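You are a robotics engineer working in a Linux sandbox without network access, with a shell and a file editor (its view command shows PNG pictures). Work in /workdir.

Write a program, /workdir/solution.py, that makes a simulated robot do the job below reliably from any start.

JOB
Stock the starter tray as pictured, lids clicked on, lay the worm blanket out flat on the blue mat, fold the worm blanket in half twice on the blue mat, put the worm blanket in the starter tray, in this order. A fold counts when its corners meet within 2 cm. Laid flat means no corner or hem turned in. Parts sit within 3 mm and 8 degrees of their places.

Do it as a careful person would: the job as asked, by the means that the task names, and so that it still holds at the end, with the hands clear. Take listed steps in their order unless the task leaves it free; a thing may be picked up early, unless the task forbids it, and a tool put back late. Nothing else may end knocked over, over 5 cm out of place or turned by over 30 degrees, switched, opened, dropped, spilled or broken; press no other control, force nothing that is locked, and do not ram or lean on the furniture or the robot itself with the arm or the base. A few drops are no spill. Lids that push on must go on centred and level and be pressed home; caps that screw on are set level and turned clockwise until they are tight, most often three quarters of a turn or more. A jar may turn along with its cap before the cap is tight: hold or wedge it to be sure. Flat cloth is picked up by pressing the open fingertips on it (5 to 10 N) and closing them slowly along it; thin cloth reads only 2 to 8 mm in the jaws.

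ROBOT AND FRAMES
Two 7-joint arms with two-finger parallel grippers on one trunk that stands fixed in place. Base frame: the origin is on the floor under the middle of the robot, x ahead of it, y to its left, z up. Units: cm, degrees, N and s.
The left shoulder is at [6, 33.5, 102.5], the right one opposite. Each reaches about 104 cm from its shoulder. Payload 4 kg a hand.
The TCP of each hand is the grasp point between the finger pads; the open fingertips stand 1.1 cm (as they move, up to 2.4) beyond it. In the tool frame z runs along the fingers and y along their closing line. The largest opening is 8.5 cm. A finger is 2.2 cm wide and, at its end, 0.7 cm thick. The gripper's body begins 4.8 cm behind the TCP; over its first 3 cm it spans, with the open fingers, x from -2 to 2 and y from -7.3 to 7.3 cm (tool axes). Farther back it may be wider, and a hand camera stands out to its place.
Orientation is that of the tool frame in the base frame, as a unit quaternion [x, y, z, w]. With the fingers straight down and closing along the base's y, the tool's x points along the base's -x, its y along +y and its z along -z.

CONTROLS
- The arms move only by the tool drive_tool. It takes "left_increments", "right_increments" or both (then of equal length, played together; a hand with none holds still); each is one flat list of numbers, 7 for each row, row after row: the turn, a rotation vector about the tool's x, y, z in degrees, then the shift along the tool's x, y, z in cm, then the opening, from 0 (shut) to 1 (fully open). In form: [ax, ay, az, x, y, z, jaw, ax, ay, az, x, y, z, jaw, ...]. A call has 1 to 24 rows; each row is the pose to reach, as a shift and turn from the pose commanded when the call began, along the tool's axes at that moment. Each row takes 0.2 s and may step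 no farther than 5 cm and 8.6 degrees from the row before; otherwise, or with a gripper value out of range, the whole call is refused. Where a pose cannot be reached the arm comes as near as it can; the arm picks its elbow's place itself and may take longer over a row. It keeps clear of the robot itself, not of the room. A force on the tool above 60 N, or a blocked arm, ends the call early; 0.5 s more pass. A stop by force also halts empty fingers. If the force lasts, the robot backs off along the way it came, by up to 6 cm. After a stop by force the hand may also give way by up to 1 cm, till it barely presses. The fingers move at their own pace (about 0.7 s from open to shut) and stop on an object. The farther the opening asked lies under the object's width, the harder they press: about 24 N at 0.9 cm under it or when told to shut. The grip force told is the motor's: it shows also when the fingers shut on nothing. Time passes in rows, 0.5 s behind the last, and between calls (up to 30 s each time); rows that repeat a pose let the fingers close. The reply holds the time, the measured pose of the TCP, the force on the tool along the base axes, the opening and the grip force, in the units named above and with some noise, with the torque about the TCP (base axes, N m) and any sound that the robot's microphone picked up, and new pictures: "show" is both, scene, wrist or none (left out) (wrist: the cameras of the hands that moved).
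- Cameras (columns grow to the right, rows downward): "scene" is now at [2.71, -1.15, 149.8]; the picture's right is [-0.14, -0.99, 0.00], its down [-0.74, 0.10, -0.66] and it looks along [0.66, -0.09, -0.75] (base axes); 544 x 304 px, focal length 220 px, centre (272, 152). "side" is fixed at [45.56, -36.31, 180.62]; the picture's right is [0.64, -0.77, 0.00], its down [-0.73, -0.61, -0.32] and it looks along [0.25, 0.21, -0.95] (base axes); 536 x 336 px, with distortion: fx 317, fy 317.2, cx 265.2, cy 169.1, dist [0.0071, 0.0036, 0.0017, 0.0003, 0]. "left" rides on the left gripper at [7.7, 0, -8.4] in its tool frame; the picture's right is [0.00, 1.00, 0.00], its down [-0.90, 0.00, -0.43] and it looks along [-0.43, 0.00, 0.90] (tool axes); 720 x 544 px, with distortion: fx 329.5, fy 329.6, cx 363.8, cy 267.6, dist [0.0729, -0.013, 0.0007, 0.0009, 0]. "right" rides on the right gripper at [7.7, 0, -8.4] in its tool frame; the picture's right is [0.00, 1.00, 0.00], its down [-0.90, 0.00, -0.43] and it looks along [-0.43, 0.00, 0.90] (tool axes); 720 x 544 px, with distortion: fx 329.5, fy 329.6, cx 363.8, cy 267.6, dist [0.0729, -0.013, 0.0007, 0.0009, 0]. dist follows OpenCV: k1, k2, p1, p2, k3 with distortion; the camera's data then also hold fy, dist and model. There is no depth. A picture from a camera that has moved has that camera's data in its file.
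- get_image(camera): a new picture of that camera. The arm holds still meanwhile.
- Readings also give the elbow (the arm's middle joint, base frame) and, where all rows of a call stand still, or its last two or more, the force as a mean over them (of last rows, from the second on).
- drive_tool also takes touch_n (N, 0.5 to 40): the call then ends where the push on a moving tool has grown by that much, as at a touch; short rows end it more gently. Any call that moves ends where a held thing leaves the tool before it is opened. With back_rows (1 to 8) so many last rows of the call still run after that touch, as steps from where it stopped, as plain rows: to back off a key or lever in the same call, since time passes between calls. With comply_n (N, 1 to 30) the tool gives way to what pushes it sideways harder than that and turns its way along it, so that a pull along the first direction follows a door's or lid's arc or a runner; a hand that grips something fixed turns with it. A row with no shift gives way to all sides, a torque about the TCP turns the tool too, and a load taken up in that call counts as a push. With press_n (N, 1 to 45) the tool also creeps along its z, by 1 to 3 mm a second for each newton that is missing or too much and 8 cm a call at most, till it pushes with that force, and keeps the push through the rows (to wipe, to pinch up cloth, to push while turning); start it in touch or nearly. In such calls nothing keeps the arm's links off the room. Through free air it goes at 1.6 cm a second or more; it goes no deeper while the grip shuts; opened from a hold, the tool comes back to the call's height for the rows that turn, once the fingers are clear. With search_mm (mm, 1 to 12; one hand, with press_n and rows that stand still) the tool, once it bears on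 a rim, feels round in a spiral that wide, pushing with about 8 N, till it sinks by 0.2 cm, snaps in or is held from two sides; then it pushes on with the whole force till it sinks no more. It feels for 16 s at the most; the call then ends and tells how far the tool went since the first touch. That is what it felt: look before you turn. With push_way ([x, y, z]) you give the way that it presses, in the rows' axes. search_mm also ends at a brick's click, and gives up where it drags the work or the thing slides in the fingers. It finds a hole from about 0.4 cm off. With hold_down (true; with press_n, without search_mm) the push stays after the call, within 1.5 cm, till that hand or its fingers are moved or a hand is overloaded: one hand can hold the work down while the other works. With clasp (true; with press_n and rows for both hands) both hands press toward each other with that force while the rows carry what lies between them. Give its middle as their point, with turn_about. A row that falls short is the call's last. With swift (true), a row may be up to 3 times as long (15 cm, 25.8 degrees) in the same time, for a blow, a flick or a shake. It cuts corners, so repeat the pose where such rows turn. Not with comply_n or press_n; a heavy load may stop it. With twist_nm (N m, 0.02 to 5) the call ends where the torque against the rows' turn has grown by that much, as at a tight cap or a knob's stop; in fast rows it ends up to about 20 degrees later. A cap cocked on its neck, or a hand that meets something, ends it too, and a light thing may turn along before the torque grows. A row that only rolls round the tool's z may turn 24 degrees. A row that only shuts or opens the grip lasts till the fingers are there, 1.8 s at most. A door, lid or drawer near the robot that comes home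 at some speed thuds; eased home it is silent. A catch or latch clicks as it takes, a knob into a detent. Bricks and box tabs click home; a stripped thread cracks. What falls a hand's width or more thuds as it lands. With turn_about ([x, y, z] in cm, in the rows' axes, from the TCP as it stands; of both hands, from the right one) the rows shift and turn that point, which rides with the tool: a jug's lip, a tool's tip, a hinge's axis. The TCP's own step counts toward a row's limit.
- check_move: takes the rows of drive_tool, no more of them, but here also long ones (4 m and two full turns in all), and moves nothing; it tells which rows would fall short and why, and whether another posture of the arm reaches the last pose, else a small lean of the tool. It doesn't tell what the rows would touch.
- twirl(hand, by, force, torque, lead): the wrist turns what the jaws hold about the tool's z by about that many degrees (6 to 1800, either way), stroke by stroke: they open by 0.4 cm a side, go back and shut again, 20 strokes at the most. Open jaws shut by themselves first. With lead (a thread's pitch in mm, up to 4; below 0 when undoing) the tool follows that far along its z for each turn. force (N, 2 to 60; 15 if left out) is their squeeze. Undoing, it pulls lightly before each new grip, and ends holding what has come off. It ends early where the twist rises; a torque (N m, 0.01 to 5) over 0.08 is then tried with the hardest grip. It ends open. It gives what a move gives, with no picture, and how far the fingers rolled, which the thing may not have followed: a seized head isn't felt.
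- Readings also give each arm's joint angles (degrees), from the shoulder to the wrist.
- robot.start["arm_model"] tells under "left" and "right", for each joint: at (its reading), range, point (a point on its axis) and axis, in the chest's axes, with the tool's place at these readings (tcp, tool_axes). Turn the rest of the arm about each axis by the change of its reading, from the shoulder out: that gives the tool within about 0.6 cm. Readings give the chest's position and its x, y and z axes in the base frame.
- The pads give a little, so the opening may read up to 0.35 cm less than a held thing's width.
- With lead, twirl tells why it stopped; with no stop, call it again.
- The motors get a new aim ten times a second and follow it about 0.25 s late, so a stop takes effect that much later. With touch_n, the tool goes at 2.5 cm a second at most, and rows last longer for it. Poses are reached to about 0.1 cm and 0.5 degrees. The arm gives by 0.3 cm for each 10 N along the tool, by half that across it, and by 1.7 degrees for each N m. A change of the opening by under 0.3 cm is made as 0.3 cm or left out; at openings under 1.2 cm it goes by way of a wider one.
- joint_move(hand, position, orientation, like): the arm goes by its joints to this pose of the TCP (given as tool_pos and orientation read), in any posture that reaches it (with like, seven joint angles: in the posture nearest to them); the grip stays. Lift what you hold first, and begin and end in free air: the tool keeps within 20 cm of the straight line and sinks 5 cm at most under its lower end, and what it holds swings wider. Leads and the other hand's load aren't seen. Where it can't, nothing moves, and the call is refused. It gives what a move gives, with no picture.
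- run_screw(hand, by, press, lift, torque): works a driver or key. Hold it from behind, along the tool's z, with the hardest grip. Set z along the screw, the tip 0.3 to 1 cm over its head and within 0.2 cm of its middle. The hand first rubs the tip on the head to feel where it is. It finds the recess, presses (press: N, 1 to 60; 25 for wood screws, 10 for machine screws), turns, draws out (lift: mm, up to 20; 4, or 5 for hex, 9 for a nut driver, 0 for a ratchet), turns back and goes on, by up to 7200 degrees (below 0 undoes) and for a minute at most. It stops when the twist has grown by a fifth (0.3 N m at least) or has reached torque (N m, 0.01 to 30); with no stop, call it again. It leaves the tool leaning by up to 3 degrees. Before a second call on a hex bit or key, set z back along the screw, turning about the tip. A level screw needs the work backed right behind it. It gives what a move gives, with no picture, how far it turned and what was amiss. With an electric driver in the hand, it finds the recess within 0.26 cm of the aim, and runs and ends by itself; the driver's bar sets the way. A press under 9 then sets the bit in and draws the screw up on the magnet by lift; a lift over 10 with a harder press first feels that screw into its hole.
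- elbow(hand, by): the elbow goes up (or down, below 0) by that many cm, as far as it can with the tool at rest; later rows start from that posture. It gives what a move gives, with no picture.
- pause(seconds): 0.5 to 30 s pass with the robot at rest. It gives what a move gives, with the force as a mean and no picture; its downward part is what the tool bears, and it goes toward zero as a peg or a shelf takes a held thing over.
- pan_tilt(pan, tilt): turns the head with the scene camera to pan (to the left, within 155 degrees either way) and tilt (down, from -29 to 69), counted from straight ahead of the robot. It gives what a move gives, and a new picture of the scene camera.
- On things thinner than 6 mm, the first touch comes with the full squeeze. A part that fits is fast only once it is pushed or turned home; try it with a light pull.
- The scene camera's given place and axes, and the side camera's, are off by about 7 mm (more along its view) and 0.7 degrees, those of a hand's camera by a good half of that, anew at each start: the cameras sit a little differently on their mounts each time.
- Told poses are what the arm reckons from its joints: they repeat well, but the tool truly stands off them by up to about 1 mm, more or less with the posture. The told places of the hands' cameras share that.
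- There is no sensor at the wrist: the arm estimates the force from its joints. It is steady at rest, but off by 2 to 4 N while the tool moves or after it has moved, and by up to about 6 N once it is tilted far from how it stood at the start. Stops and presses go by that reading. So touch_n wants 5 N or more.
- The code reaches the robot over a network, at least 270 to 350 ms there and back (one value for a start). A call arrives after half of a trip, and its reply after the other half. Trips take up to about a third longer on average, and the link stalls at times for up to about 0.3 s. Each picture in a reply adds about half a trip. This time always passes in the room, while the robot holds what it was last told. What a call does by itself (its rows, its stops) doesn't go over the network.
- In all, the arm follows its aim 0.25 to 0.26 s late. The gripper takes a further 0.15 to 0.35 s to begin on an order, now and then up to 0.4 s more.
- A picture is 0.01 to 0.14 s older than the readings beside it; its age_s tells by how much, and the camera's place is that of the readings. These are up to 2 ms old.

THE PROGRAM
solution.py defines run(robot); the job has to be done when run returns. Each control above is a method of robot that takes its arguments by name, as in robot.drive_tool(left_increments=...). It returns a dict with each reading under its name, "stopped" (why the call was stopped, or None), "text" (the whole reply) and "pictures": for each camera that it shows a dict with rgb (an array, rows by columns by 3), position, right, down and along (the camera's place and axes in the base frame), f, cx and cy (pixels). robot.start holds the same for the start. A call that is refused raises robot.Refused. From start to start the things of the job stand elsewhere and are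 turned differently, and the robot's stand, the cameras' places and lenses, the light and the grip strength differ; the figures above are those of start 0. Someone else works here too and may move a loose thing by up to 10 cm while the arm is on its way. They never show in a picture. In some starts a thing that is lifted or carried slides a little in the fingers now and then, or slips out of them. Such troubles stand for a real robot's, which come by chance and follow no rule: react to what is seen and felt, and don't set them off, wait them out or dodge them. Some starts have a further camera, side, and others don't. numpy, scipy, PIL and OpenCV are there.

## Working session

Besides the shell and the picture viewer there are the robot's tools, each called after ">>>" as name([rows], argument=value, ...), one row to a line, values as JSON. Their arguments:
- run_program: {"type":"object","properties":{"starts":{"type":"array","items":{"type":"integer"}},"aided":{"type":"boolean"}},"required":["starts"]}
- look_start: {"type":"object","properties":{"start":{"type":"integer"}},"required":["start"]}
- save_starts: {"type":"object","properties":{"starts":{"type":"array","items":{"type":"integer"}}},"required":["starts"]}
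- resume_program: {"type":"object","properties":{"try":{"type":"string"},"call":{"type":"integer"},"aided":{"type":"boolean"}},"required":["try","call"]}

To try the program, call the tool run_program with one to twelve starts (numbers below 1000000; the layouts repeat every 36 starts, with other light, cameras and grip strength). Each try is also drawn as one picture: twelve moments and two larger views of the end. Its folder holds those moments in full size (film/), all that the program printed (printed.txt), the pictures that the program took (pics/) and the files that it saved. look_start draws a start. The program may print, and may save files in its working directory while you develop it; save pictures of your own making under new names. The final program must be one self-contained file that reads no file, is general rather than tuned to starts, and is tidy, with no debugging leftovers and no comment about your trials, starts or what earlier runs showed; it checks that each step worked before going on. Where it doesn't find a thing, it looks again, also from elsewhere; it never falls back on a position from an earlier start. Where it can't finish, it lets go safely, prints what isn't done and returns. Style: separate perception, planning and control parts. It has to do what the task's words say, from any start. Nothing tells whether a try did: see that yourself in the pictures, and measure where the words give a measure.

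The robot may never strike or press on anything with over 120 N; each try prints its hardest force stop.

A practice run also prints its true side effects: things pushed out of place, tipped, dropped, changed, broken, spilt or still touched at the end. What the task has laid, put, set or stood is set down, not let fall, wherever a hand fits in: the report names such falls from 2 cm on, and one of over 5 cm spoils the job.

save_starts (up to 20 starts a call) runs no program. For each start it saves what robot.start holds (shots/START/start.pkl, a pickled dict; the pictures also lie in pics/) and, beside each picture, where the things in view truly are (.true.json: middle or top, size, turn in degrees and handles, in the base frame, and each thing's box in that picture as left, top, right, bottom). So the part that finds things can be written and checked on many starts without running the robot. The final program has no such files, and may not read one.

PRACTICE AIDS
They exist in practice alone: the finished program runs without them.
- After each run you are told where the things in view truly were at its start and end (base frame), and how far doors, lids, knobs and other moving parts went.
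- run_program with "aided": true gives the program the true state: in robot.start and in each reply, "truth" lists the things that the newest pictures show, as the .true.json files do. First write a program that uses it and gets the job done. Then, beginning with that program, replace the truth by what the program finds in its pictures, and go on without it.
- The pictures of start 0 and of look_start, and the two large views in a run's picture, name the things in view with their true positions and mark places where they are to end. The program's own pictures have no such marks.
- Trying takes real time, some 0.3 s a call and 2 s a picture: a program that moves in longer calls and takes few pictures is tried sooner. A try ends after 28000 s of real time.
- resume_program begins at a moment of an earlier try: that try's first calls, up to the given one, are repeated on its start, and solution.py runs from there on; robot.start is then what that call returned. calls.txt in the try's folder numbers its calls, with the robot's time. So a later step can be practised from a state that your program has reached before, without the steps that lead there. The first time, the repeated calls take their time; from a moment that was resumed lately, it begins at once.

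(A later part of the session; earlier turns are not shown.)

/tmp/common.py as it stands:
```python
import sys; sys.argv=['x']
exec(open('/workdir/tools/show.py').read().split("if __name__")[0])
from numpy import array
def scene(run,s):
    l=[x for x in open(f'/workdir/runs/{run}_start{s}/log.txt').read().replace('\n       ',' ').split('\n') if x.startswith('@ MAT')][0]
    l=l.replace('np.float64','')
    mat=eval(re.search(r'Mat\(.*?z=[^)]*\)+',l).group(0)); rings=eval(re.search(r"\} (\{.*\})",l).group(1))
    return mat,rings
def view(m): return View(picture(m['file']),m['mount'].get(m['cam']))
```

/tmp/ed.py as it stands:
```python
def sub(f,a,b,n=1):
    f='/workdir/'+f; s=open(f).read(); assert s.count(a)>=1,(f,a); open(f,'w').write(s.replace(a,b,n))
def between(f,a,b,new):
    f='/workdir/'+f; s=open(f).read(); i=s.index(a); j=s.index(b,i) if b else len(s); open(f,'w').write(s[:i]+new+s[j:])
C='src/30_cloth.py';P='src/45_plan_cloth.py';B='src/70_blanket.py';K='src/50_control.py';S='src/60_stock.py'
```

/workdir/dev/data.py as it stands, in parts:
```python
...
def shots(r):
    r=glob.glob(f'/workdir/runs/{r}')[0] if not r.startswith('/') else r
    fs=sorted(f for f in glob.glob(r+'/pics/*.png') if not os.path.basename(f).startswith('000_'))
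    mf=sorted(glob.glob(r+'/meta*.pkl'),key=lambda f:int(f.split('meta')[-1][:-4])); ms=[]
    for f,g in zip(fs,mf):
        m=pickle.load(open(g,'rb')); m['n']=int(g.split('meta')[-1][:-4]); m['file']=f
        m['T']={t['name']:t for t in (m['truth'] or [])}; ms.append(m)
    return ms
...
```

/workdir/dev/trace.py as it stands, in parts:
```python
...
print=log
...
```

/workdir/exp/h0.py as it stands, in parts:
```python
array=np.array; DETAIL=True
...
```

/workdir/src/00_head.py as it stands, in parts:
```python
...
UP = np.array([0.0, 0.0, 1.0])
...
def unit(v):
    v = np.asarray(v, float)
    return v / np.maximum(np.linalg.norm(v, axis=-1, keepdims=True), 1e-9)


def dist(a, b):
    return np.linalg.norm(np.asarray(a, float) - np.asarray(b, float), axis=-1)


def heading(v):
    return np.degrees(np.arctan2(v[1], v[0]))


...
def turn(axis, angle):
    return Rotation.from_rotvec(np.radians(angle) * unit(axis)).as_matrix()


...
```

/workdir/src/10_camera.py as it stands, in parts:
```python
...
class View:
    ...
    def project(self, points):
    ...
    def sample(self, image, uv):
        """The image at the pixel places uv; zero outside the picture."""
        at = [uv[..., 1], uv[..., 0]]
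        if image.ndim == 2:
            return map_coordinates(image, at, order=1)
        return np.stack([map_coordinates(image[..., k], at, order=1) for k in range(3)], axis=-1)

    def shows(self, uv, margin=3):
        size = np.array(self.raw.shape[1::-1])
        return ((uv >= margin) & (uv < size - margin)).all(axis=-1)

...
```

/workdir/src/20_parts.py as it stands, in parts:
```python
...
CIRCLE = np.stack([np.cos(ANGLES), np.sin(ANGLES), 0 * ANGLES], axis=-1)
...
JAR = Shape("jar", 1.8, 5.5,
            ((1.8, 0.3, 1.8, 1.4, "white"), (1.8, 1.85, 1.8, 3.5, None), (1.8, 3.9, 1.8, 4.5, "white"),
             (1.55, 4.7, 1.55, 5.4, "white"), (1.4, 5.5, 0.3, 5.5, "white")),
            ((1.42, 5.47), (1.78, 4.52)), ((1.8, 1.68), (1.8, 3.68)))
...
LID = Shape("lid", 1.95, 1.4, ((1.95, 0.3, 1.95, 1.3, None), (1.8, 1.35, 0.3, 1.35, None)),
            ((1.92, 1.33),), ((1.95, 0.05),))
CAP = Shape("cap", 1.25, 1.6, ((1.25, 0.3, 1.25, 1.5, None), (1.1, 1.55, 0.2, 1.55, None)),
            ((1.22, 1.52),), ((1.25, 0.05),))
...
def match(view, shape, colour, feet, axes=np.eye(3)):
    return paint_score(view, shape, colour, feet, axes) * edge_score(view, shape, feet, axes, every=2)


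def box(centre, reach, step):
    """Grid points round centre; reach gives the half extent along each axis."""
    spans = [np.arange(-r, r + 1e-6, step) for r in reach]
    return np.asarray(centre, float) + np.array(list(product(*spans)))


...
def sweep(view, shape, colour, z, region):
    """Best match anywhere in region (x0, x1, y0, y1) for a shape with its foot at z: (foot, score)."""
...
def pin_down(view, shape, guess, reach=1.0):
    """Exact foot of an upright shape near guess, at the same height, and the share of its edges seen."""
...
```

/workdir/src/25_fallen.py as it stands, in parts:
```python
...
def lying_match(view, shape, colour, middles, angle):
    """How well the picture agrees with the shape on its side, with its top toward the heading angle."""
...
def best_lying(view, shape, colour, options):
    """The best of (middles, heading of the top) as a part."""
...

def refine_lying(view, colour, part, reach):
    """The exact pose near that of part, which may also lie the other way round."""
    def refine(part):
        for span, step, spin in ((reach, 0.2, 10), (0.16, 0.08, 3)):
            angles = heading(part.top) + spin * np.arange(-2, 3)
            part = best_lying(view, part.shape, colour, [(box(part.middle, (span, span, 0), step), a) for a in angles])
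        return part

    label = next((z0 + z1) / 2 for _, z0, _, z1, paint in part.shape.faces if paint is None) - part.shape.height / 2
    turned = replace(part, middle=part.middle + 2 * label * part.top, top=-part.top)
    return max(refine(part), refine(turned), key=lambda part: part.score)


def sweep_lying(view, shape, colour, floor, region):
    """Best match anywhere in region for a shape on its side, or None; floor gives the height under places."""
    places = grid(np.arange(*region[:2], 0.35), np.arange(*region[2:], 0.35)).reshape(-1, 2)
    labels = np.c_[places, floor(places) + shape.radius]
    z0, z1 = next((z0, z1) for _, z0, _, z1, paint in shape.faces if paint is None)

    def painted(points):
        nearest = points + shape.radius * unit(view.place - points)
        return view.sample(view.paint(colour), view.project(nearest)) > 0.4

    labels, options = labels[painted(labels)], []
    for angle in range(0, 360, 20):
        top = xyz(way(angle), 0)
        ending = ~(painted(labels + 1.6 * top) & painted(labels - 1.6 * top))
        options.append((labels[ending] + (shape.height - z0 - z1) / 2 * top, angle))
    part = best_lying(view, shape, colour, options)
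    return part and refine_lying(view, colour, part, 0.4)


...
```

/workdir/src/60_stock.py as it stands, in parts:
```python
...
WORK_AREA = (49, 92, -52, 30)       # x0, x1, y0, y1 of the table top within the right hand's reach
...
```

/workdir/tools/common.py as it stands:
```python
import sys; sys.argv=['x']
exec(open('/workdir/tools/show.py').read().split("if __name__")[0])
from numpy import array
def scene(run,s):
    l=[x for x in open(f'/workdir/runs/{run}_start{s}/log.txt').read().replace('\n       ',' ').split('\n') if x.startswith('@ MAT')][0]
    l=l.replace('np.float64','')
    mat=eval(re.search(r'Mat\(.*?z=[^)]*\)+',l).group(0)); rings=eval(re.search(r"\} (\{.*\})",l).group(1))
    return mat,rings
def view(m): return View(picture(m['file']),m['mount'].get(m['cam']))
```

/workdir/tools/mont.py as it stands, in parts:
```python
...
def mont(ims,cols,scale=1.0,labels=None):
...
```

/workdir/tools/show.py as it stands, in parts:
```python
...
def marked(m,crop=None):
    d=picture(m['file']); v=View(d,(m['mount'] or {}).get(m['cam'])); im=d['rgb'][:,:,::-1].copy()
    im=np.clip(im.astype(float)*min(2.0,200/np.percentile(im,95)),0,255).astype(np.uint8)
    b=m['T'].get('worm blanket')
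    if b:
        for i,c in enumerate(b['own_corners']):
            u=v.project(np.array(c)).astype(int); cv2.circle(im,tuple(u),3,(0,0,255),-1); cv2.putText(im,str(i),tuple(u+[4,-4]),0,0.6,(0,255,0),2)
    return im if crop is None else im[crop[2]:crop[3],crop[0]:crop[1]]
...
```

```bash
cd /workdir; cat > tools/lying.py <<'E'
# lying and upright scores of containers and lids in saved pictures
exec(open('/workdir/tools/common.py').read())
def floor_of(v): return lambda p: np.full(len(p), v['centre'][2]-NAMES_R)
ims=[];lab=[]
for r,pat,n in(('030_start39','find_parts|follow_tray',8),('014_start6','find_parts|follow_tray',8),('031_start50','survey',2),('031_start53','survey',2),('031_start51','survey',2),('030_start40','find_parts',7)):
    S=[m for m in shots(r) if re.search(pat,m['who']) and (r=='030_start40' or any(v.get('tilt',0)>60 for k,v in m['T'].items() if k in NAMES))][:n]
    for m in S:
        v=view(m)
        for k,t in m['T'].items():
            if k not in NAMES or (t['tilt']<60 and r!='030_start40'): continue
            sh,c=NAMES[k]; z=74.35 if r=='030_start39' else 74.0; t0=time.time()
            p=sweep_lying(v,sh,c,lambda q:np.full(len(q),z),WORK_AREA); t1=time.time()-t0; f,s=sweep(v,sh,c,74,WORK_AREA)
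            other=p and lying_match(v,sh,c,(p.middle)[None],heading(-p.top))[0]
            print(r,m['n'],k[:10],'tilt',t['tilt'],t['centre'],'lying',p and (np.round(p.middle,1).tolist(),round(heading(p.top)),round(p.score,2),round(other,2)),'up %.2f'%s,'%.1fs'%t1)
            if p and t['tilt']>60:
                im=marked(m); a,b=(v.project(p.middle+s*sh.height/2*p.top).astype(int) for s in(-1,1)); cv2.arrowedLine(im,tuple(a),tuple(b),(0,0,255),1)
                u=(a+b)//2; im=cv2.copyMakeBorder(im,60,60,60,60,0); ims.append(im[u[1]:u[1]+120,u[0]:u[0]+120]); lab.append(str(m['n']))
cv2.imwrite('v/a.png',mont(ims,8,1.6,lab))
E
python tools/lying.py
```

```text
030_start39 28 green feed tilt 90 [79.9, -24.6, 76.2] lying ([79.9, -24.7, 76.1], -77, np.float64(0.67), np.float64(0.62)) up 0.22 0.8s
030_start39 34 green feed tilt 90 [79.9, -24.6, 76.2] lying ([58.0, -30.4, 76.1], 10, np.float64(0.32), np.float64(0.19)) up 0.22 0.7s
030_start39 36 green feed tilt 90 [79.9, -24.6, 76.2] lying ([79.9, -24.7, 76.1], 100, np.float64(0.64), np.float64(0.5)) up 0.20 0.7s
030_start39 38 green feed tilt 90 [79.9, -24.6, 76.2] lying ([80.0, -24.6, 76.1], -74, np.float64(0.58), np.float64(0.47)) up 0.15 0.7s
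030_start39 40 green feed tilt 90 [79.9, -24.6, 76.2] lying ([55.4, -30.4, 76.1], -116, np.float64(0.26), np.float64(0.24)) up 0.13 0.9s
030_start39 42 green feed tilt 90 [79.9, -24.6, 76.2] lying ([55.3, -29.3, 76.1], -83, np.float64(0.34), np.float64(0.28)) up 0.18 0.9s
030_start39 44 green feed tilt 90 [79.9, -24.6, 76.2] lying ([79.9, -24.7, 76.1], -77, np.float64(0.69), np.float64(0.65)) up 0.16 1.4s
030_start39 48 green feed tilt 90 [79.9, -24.6, 76.2] lying ([79.9, -24.6, 76.1], 100, np.float64(0.66), np.float64(0.63)) up 0.22 1.2s
014_start6 25 green feed tilt 90 [59.3, -23.0, 75.8] lying ([59.3, -23.0, 75.8], 47, np.float64(0.54), np.float64(0.45)) up 0.25 1.0s
014_start6 31 green feed tilt 90 [59.3, -23.0, 75.8] lying ([59.3, -23.2, 75.8], -130, np.float64(0.49), np.float64(0.42)) up 0.24 1.2s
014_start6 33 green feed tilt 90 [59.3, -23.0, 75.8] lying ([56.6, -28.9, 75.8], 47, np.float64(0.33), np.float64(0.26)) up 0.19 1.0s
014_start6 35 green feed tilt 90 [59.3, -23.0, 75.8] lying ([59.4, -23.1, 75.8], 50, np.float64(0.42), np.float64(0.4)) up 0.23 1.0s
014_start6 37 green feed tilt 90 [59.3, -23.0, 75.8] lying ([59.1, -23.2, 75.8], -136, np.float64(0.61), np.float64(0.49)) up 0.25 1.0s
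014_start6 39 green feed tilt 90 [59.3, -23.0, 75.8] lying ([59.5, -22.9, 75.8], 54, np.float64(0.6), np.float64(0.48)) up 0.21 1.1s
014_start6 41 green feed tilt 90 [59.3, -23.0, 75.8] lying ([59.3, -23.3, 75.8], -130, np.float64(0.54), np.float64(0.49)) up 0.20 1.1s
014_start6 45 green feed tilt 90 [59.3, -23.0, 75.8] lying ([59.3, -23.0, 75.8], 47, np.float64(0.53), np.float64(0.51)) up 0.22 0.9s
031_start50 466 green feed tilt 90 [63.7, -16.8, 75.8] lying ([63.5, -16.8, 75.8], 170, np.float64(0.63), np.float64(0.58)) up 0.25 0.7s
031_start50 478 green feed tilt 90 [63.7, -16.8, 75.8] lying ([63.6, -16.7, 75.8], 170, np.float64(0.65), np.float64(0.58)) up 0.26 0.7s
031_start53 326 green feed tilt 90 [57.3, -20.5, 75.8] lying ([57.1, -20.3, 75.8], 140, np.float64(0.63), np.float64(0.58)) up 0.24 0.8s
031_start53 333 green feed tilt 90 [57.3, -20.5, 75.8] lying ([57.2, -20.3, 75.8], 143, np.float64(0.62), np.float64(0.57)) up 0.23 1.1s
031_start51 288 green feed tilt 90 [63.1, -14.7, 75.8] lying ([63.0, -14.7, 75.8], -93, np.float64(0.58), np.float64(0.41)) up 0.24 0.9s
031_start51 307 green feed tilt 90 [63.1, -14.7, 75.8] lying ([62.9, -14.7, 75.8], -90, np.float64(0.59), np.float64(0.42)) up 0.24 0.7s
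030_start40 14 green feed tilt 0 [57.4, -19.1, 76.7] lying ([56.1, -26.6, 75.8], 177, np.float64(0.35), np.float64(0.31)) up 0.53 0.6s
030_start40 14 blue grit  tilt 0 [62.6, -27.2, 76.7] lying ([54.8, -36.5, 75.8], 114, np.float64(0.35), np.float64(0.27)) up 0.23 2.5s
030_start40 14 red lime j tilt 0 [63.6, -33.0, 76.7] lying ([64.9, -32.8, 75.8], -163, np.float64(0.18), np.float64(0.08)) up 0.46 0.8s
030_start40 14 worm tea b tilt 0 [60.3, -38.9, 78.2] lying ([58.1, -40.7, 75.8], 50, np.float64(0.3), np.float64(0.0)) up 0.48 1.0s
030_start40 14 green jar  tilt 0 [55.0, -26.6, 74.7] lying ([56.0, -26.5, 76.0], -34, np.float64(0.63), np.float64(0.52)) up 0.80 0.3s
030_start40 14 blue jar l tilt 0 [53.9, -37.4, 74.7] lying ([54.9, -36.9, 76.0], 54, np.float64(0.66), np.float64(0.56)) up 0.80 1.1s
030_start40 14 red jar li tilt 0 [61.7, -1.0, 74.9] lying ([61.9, -1.0, 76.0], -63, np.float64(0.51), np.float64(0.0)) up 0.81 0.3s
030_start40 14 yellow bot tilt 0 [56.3, -43.7, 74.8] lying ([56.7, -43.6, 75.2], -57, np.float64(0.53), np.float64(0.47)) up 0.49 0.4s
030_start40 16 green feed tilt 0 [57.4, -19.1, 76.7] lying ([55.4, -27.3, 75.8], -140, np.float64(0.3), np.float64(0.24)) up 0.35 0.7s
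030_start40 16 blue grit  tilt 0 [62.6, -27.2, 76.7] lying ([54.7, -37.4, 75.8], 134, np.float64(0.37), np.float64(0.31)) up 0.58 2.5s
030_start40 16 red lime j tilt 0 [63.6, -33.0, 76.7] lying ([64.8, -33.4, 75.8], 156, np.float64(0.19), np.float64(0.13)) up 0.51 0.8s
030_start40 16 worm tea b tilt 0 [60.3, -38.9, 78.2] lying ([58.0, -42.1, 75.8], 76, np.float64(0.09), np.float64(0.0)) up 0.31 0.6s
030_start40 16 green jar  tilt 0 [55.0, -26.6, 74.7] lying ([55.9, -27.2, 76.0], -17, np.float64(0.65), np.float64(0.55)) up 0.80 0.3s
030_start40 16 blue jar l tilt 0 [53.9, -37.4, 74.7] lying ([54.7, -37.4, 76.0], -30, np.float64(0.65), np.float64(0.59)) up 0.73 1.1s
030_start40 16 red jar li tilt 0 [61.7, -1.0, 74.9] lying ([62.3, -2.3, 76.0], -46, np.float64(0.54), np.float64(0.3)) up 0.81 0.3s
030_start40 16 yellow bot tilt 0 [56.3, -43.7, 74.8] lying ([56.7, -43.6, 75.2], -166, np.float64(0.64), np.float64(0.58)) up 0.76 0.2s
030_start40 28 green feed tilt 0 [61.7, -22.6, 76.7] lying ([57.3, -26.0, 75.8], 17, np.float64(0.31), np.float64(0.17)) up 0.39 0.6s
030_start40 28 blue grit  tilt 0 [62.6, -27.2, 76.7] lying ([54.8, -36.5, 75.8], 110, np.float64(0.36), np.float64(0.26)) up 0.22 2.9s
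030_start40 28 red lime j tilt 0 [63.6, -33.0, 76.7] lying ([64.9, -32.9, 75.8], -166, np.float64(0.18), np.float64(0.07)) up 0.49 0.8s
030_start40 28 worm tea b tilt 0 [60.3, -38.9, 78.2] lying ([57.9, -40.8, 75.8], 53, np.float64(0.31), np.float64(0.0)) up 0.53 1.1s
030_start40 28 green jar  tilt 0 [55.0, -26.6, 74.7] lying ([56.1, -26.6, 76.0], 20, np.float64(0.64), np.float64(0.54)) up 0.80 0.4s
030_start40 28 blue jar l tilt 0 [53.9, -37.4, 74.7] lying ([54.9, -36.9, 76.0], 54, np.float64(0.66), np.float64(0.56)) up 0.80 1.1s
030_start40 28 red jar li tilt 0 [61.7, -1.0, 74.9] lying ([61.9, -1.0, 76.0], -63, np.float64(0.52), np.float64(0.0)) up 0.81 0.3s
030_start40 28 yellow bot tilt 0 [56.3, -43.7, 74.8] lying ([56.7, -43.5, 75.2], -57, np.float64(0.55), np.float64(0.5)) up 0.53 0.5s
030_start40 30 green feed tilt 0 [61.7, -22.6, 76.7] lying ([55.4, -27.4, 75.8], -137, np.float64(0.29), np.float64(0.24)) up 0.33 0.6s
030_start40 30 blue grit  tilt 0 [62.6, -27.2, 76.7] lying ([54.6, -37.4, 75.8], 134, np.float64(0.37), np.float64(0.31)) up 0.62 2.6s
030_start40 30 red lime j tilt 0 [63.6, -33.0, 76.7] lying ([64.7, -33.7, 75.8], 123, np.float64(0.16), np.float64(0.09)) up 0.52 0.8s
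030_start40 30 worm tea b tilt 0 [60.3, -38.9, 78.2] lying ([57.8, -41.8, 75.8], 66, np.float64(0.08), np.float64(0.0)) up 0.32 0.6s
030_start40 30 green jar  tilt 0 [55.0, -26.6, 74.7] lying ([55.9, -27.2, 76.0], -16, np.float64(0.66), np.float64(0.55)) up 0.80 0.3s
030_start40 30 blue jar l tilt 0 [53.9, -37.4, 74.7] lying ([54.7, -37.4, 76.0], -33, np.float64(0.65), np.float64(0.6)) up 0.75 1.1s
030_start40 30 red jar li tilt 0 [61.7, -1.0, 74.9] lying ([62.5, -3.0, 76.0], 110, np.float64(0.53), np.float64(0.46)) up 0.81 0.3s
030_start40 30 yellow bot tilt 0 [56.3, -43.7, 74.8] lying ([56.7, -43.6, 75.2], -166, np.float64(0.63), np.float64(0.57)) up 0.76 0.3s
030_start40 47 green feed tilt 0 [85.7, -42.8, 77.1] lying ([57.1, -26.2, 75.8], 23, np.float64(0.3), np.float64(0.18)) up 0.21 0.6s
030_start40 47 blue grit  tilt 0 [62.6, -27.2, 76.7] lying ([54.7, -36.4, 75.8], 110, np.float64(0.36), np.float64(0.25)) up 0.20 2.6s
030_start40 47 red lime j tilt 0 [63.6, -33.0, 76.7] lying ([64.9, -32.9, 75.8], -163, np.float64(0.17), np.float64(0.07)) up 0.47 0.9s
030_start40 47 worm tea b tilt 0 [60.3, -38.9, 78.2] lying ([58.1, -40.7, 75.8], 50, np.float64(0.3), np.float64(0.0)) up 0.52 1.0s
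030_start40 47 green jar  tilt 0 [55.0, -26.6, 74.7] lying ([56.1, -26.6, 76.0], -34, np.float64(0.62), np.float64(0.52)) up 0.79 0.2s
030_start40 47 blue jar l tilt 0 [53.9, -37.4, 74.7] lying ([55.0, -36.9, 76.0], 54, np.float64(0.65), np.float64(0.56)) up 0.79 1.1s
030_start40 47 red jar li tilt 0 [61.7, -1.0, 74.9] lying ([61.9, -1.0, 76.0], -63, np.float64(0.51), np.float64(0.0)) up 0.81 0.3s
030_start40 47 yellow bot tilt 0 [56.3, -43.7, 74.8] lying ([56.6, -43.6, 75.2], -56, np.float64(0.52), np.float64(0.48)) up 0.50 0.5s
030_start40 49 green feed tilt 0 [85.7, -42.8, 77.1] lying ([55.4, -27.2, 75.8], -140, np.float64(0.29), np.float64(0.24)) up 0.25 0.6s
030_start40 49 blue grit  tilt 0 [62.6, -27.2, 76.7] lying ([54.6, -37.4, 75.8], 134, np.float64(0.37), np.float64(0.31)) up 0.58 2.4s
030_start40 49 red lime j tilt 0 [63.6, -33.0, 76.7] lying ([65.0, -33.4, 75.8], -27, np.float64(0.17), np.float64(0.11)) up 0.52 0.7s
030_start40 49 worm tea b tilt 0 [60.3, -38.9, 78.2] lying ([57.7, -41.7, 75.8], 54, np.float64(0.09), np.float64(0.0)) up 0.34 0.5s
030_start40 49 green jar  tilt 0 [55.0, -26.6, 74.7] lying ([55.9, -27.2, 76.0], -20, np.float64(0.65), np.float64(0.55)) up 0.80 0.2s
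030_start40 49 blue jar l tilt 0 [53.9, -37.4, 74.7] lying ([54.7, -37.4, 76.0], -30, np.float64(0.65), np.float64(0.61)) up 0.74 1.0s
030_start40 49 red jar li tilt 0 [61.7, -1.0, 74.9] lying ([62.3, -2.4, 76.0], -50, np.float64(0.54), np.float64(0.34)) up 0.81 0.3s
030_start40 49 yellow bot tilt 0 [56.3, -43.7, 74.8] lying ([56.7, -43.6, 75.2], 176, np.float64(0.62), np.float64(0.56)) up 0.77 0.2s
030_start40 66 green feed tilt 0 [85.7, -42.8, 77.1] lying ([56.1, -26.1, 75.8], 84, np.float64(0.28), np.float64(0.22)) up 0.21 0.6s
030_start40 66 blue grit  tilt 0 [80.6, -42.8, 77.1] lying ([55.0, -36.8, 75.8], 124, np.float64(0.33), np.float64(0.29)) up 0.25 2.5s
030_start40 66 red lime j tilt 0 [63.6, -33.0, 76.7] lying ([64.9, -32.8, 75.8], -160, np.float64(0.14), np.float64(0.07)) up 0.39 0.8s
030_start40 66 worm tea b tilt 0 [60.3, -38.9, 78.2] lying ([58.0, -40.8, 75.8], 53, np.float64(0.3), np.float64(0.0)) up 0.52 0.9s
030_start40 66 green jar  tilt 0 [55.0, -26.6, 74.7] lying ([56.0, -26.6, 76.0], 6, np.float64(0.62), np.float64(0.52)) up 0.79 0.2s
030_start40 66 blue jar l tilt 0 [53.9, -37.4, 74.7] lying ([54.8, -36.7, 76.0], -34, np.float64(0.55), np.float64(0.46)) up 0.80 1.1s
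030_start40 66 red jar li tilt 0 [61.7, -1.0, 74.9] lying ([61.9, -1.0, 76.0], -63, np.float64(0.51), np.float64(0.0)) up 0.81 0.3s
030_start40 66 yellow bot tilt 0 [56.3, -43.7, 74.8] lying ([56.7, -43.6, 75.2], -53, np.float64(0.52), np.float64(0.48)) up 0.48 0.4s
```

View /workdir/v/a.png

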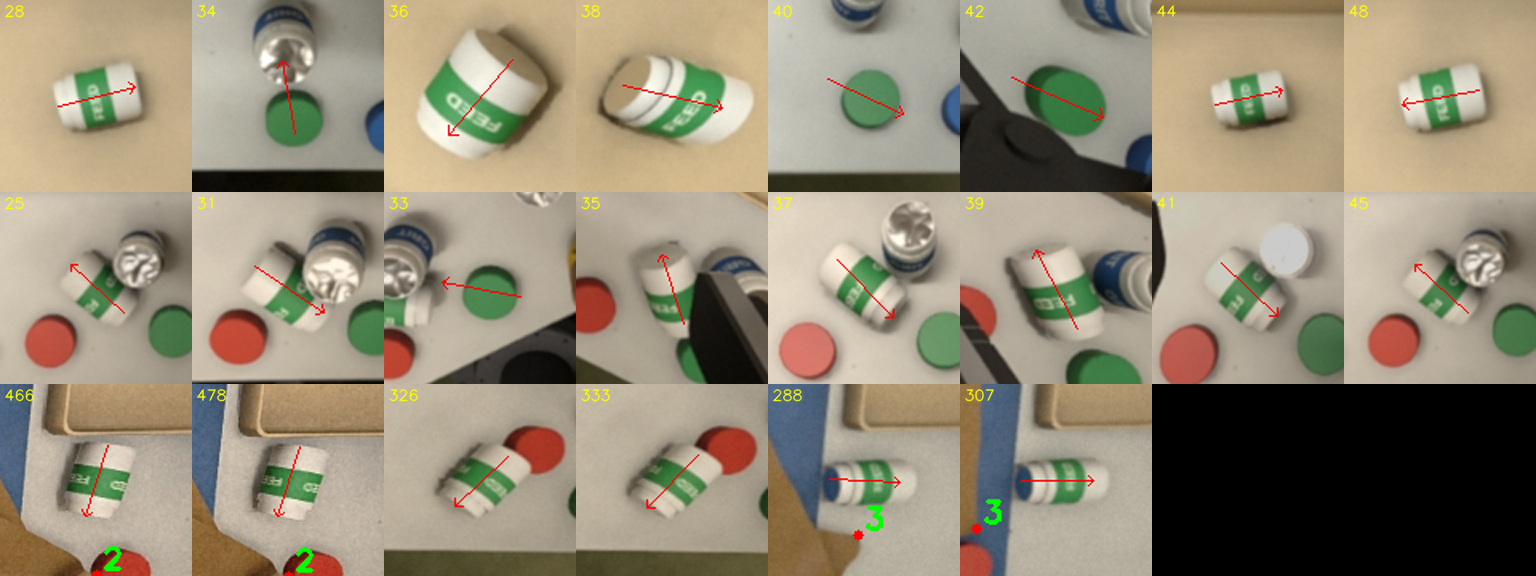

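```bash
cd /workdir; python - <<'E'
exec(open('/tmp/ed.py').read())
F='src/25_fallen.py'
between(F,'def refine_lying','def sweep_lying','''def ribbing(view, part):
    """How uneven the shade is toward the top of a lying jar; its neck is ribbed and its foot is plain."""
    facing = unit(np.cross(part.top, np.cross(view.place - part.middle, part.top)))
    spokes = np.array([turn(part.top, angle) @ facing for angle in range(-30, 31, 10)])
    lines = part.middle + 1.7 * spokes[:, None] + np.arange(1.4, 2.3, 0.05)[:, None] * part.top
    return view.sample(view.grey, view.project(lines)).mean(axis=0).std()


def refine_lying(view, colour, part, reach):
    """The exact pose near that of part."""
    for span, step, spin in ((reach, 0.2, 10), (0.16, 0.08, 3)):
        angles = heading(part.top) + spin * np.arange(-2, 3)
        part = best_lying(view, part.shape, colour, [(box(part.middle, (span, span, 0), step), a) for a in angles])
    if part.shape is JAR:
        return max(part, replace(part, top=-part.top), key=lambda part: ribbing(view, part))
    return part


''')
E
sed -i "s/round(p.score,2),round(other,2))/float(round(p.score,2)),[float(round(ribbing(v,q),3)) for q in(p,replace(p,top=-p.top))])/; s/,('030_start40','find_parts',7))/)/" tools/lying.py; python tools/lying.py | cut -c1-170
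cat > /tmp/a.py <<'E'
exec(open('/workdir/tools/common.py').read())
def val(view,shape,foot):
    rim, inside = (view.sample(view.grey, view.project(foot + (shape.radius - inset) * CIRCLE + shape.rims[0][1] * UP)) for inset in (0.2, 0.55))
    return np.mean(rim-inside)
out={}
for s in range(36,48):
    for m in shots(f'030_start{s}'):
        if not re.match('take:1349|find_parts',m['who']): continue
        v=view(m)
        for k,t in m['T'].items():
            if k in NAMES and NAMES[k][0] in(LID,CAP) and t['centre'][2]<75.2:
                sh,c=NAMES[k]; f=np.array(t['centre'])-[0,0,sh.height/2]
                if not v.shows(v.project(f),40) or dist(f[:2],v.place[:2])>9: continue
                f,q=pin_down(v,sh,f,0.4)
                if q>0.45: out.setdefault((m['who'][:4],sh.name,t['tilt']>90),[]).append(val(v,sh,f))
for k,x in out.items(): print(k,len(x),np.percentile(x,[0,50,100]))
E
python /tmp/a.py
```

```text
030_start39 28 green feed tilt 90 [79.9, -24.6, 76.2] lying ([79.9, -24.7, 76.1], 103, 0.67, [0.00800000037997961, 0.004000000189989805]) up 0.22 0.7s
030_start39 34 green feed tilt 90 [79.9, -24.6, 76.2] lying ([58.0, -30.4, 76.1], 10, 0.32, [0.3310000002384186, 0.028999999165534973]) up 0.22 0.6s
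030_start39 36 green feed tilt 90 [79.9, -24.6, 76.2] lying ([79.9, -24.7, 76.1], -80, 0.64, [0.004999999888241291, 0.004000000189989805]) up 0.20 0.6s
030_start39 38 green feed tilt 90 [79.9, -24.6, 76.2] lying ([80.0, -24.6, 76.1], 106, 0.58, [0.07999999821186066, 0.0010000000474974513]) up 0.15 0.5s
030_start39 40 green feed tilt 90 [79.9, -24.6, 76.2] lying ([55.4, -30.4, 76.1], 64, 0.26, [0.1379999965429306, 0.11699999868869781]) up 0.13 0.5s
030_start39 42 green feed tilt 90 [79.9, -24.6, 76.2] lying ([55.3, -29.1, 76.1], 106, 0.33, [0.1420000046491623, 0.05400000140070915]) up 0.18 0.5s
030_start39 44 green feed tilt 90 [79.9, -24.6, 76.2] lying ([79.9, -24.7, 76.1], 103, 0.69, [0.008999999612569809, 0.0020000000949949026]) up 0.16 0.7s
030_start39 48 green feed tilt 90 [79.9, -24.6, 76.2] lying ([80.0, -24.8, 76.1], 103, 0.65, [0.017999999225139618, 0.004000000189989805]) up 0.22 0.7s
014_start6 25 green feed tilt 90 [59.3, -23.0, 75.8] lying ([59.3, -23.0, 75.8], -133, 0.54, [0.02199999988079071, 0.006000000052154064]) up 0.25 0.7s
014_start6 31 green feed tilt 90 [59.3, -23.0, 75.8] lying ([59.4, -23.0, 75.8], -130, 0.48, [0.03799999877810478, 0.00800000037997961]) up 0.24 0.6s
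014_start6 33 green feed tilt 90 [59.3, -23.0, 75.8] lying ([56.6, -28.9, 75.8], -133, 0.33, [0.06499999761581421, 0.02500000037252903]) up 0.19 0.5s
014_start6 35 green feed tilt 90 [59.3, -23.0, 75.8] lying ([59.4, -23.1, 75.8], -130, 0.42, [0.08399999886751175, 0.007000000216066837]) up 0.23 0.5s
014_start6 37 green feed tilt 90 [59.3, -23.0, 75.8] lying ([59.1, -23.2, 75.8], -136, 0.61, [0.028999999165534973, 0.017999999225139618]) up 0.25 0.5s
014_start6 39 green feed tilt 90 [59.3, -23.0, 75.8] lying ([59.3, -23.1, 75.8], -126, 0.59, [0.017999999225139618, 0.0010000000474974513]) up 0.21 0.6s
014_start6 41 green feed tilt 90 [59.3, -23.0, 75.8] lying ([59.3, -23.3, 75.8], -130, 0.54, [0.027000000700354576, 0.00800000037997961]) up 0.20 0.7s
014_start6 45 green feed tilt 90 [59.3, -23.0, 75.8] lying ([59.3, -23.0, 75.8], -133, 0.53, [0.01899999938905239, 0.008999999612569809]) up 0.22 0.7s
031_start50 466 green feed tilt 90 [63.7, -16.8, 75.8] lying ([63.5, -16.8, 75.8], 170, 0.63, [0.012000000104308128, 0.010999999940395355]) up 0.25 0.6s
031_start50 478 green feed tilt 90 [63.7, -16.8, 75.8] lying ([63.7, -16.7, 75.8], 167, 0.64, [0.014999999664723873, 0.009999999776482582]) up 0.26 0.6s
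031_start53 326 green feed tilt 90 [57.3, -20.5, 75.8] lying ([57.2, -20.3, 75.8], 137, 0.61, [0.019999999552965164, 0.003000000026077032]) up 0.24 0.6s
031_start53 333 green feed tilt 90 [57.3, -20.5, 75.8] lying ([57.2, -20.3, 75.8], 137, 0.61, [0.01600000075995922, 0.0020000000949949026]) up 0.23 0.6s
031_start51 288 green feed tilt 90 [63.1, -14.7, 75.8] lying ([63.0, -14.7, 75.8], 87, 0.58, [0.035999998450279236, 0.003000000026077032]) up 0.24 0.6s
031_start51 307 green feed tilt 90 [63.1, -14.7, 75.8] lying ([62.9, -14.7, 75.8], 90, 0.59, [0.050999999046325684, 0.004999999888241291]) up 0.24 0.6s
('take', 'cap', False) 22 [-0.26 -0.02  0.08]
('take', 'lid', False) 48 [-0.1  -0.01  0.03]
('find', 'lid', False) 39 [-0.07 -0.03 -0.  ]
('take', 'lid', True) 5 [0.49 0.5  0.52]
```

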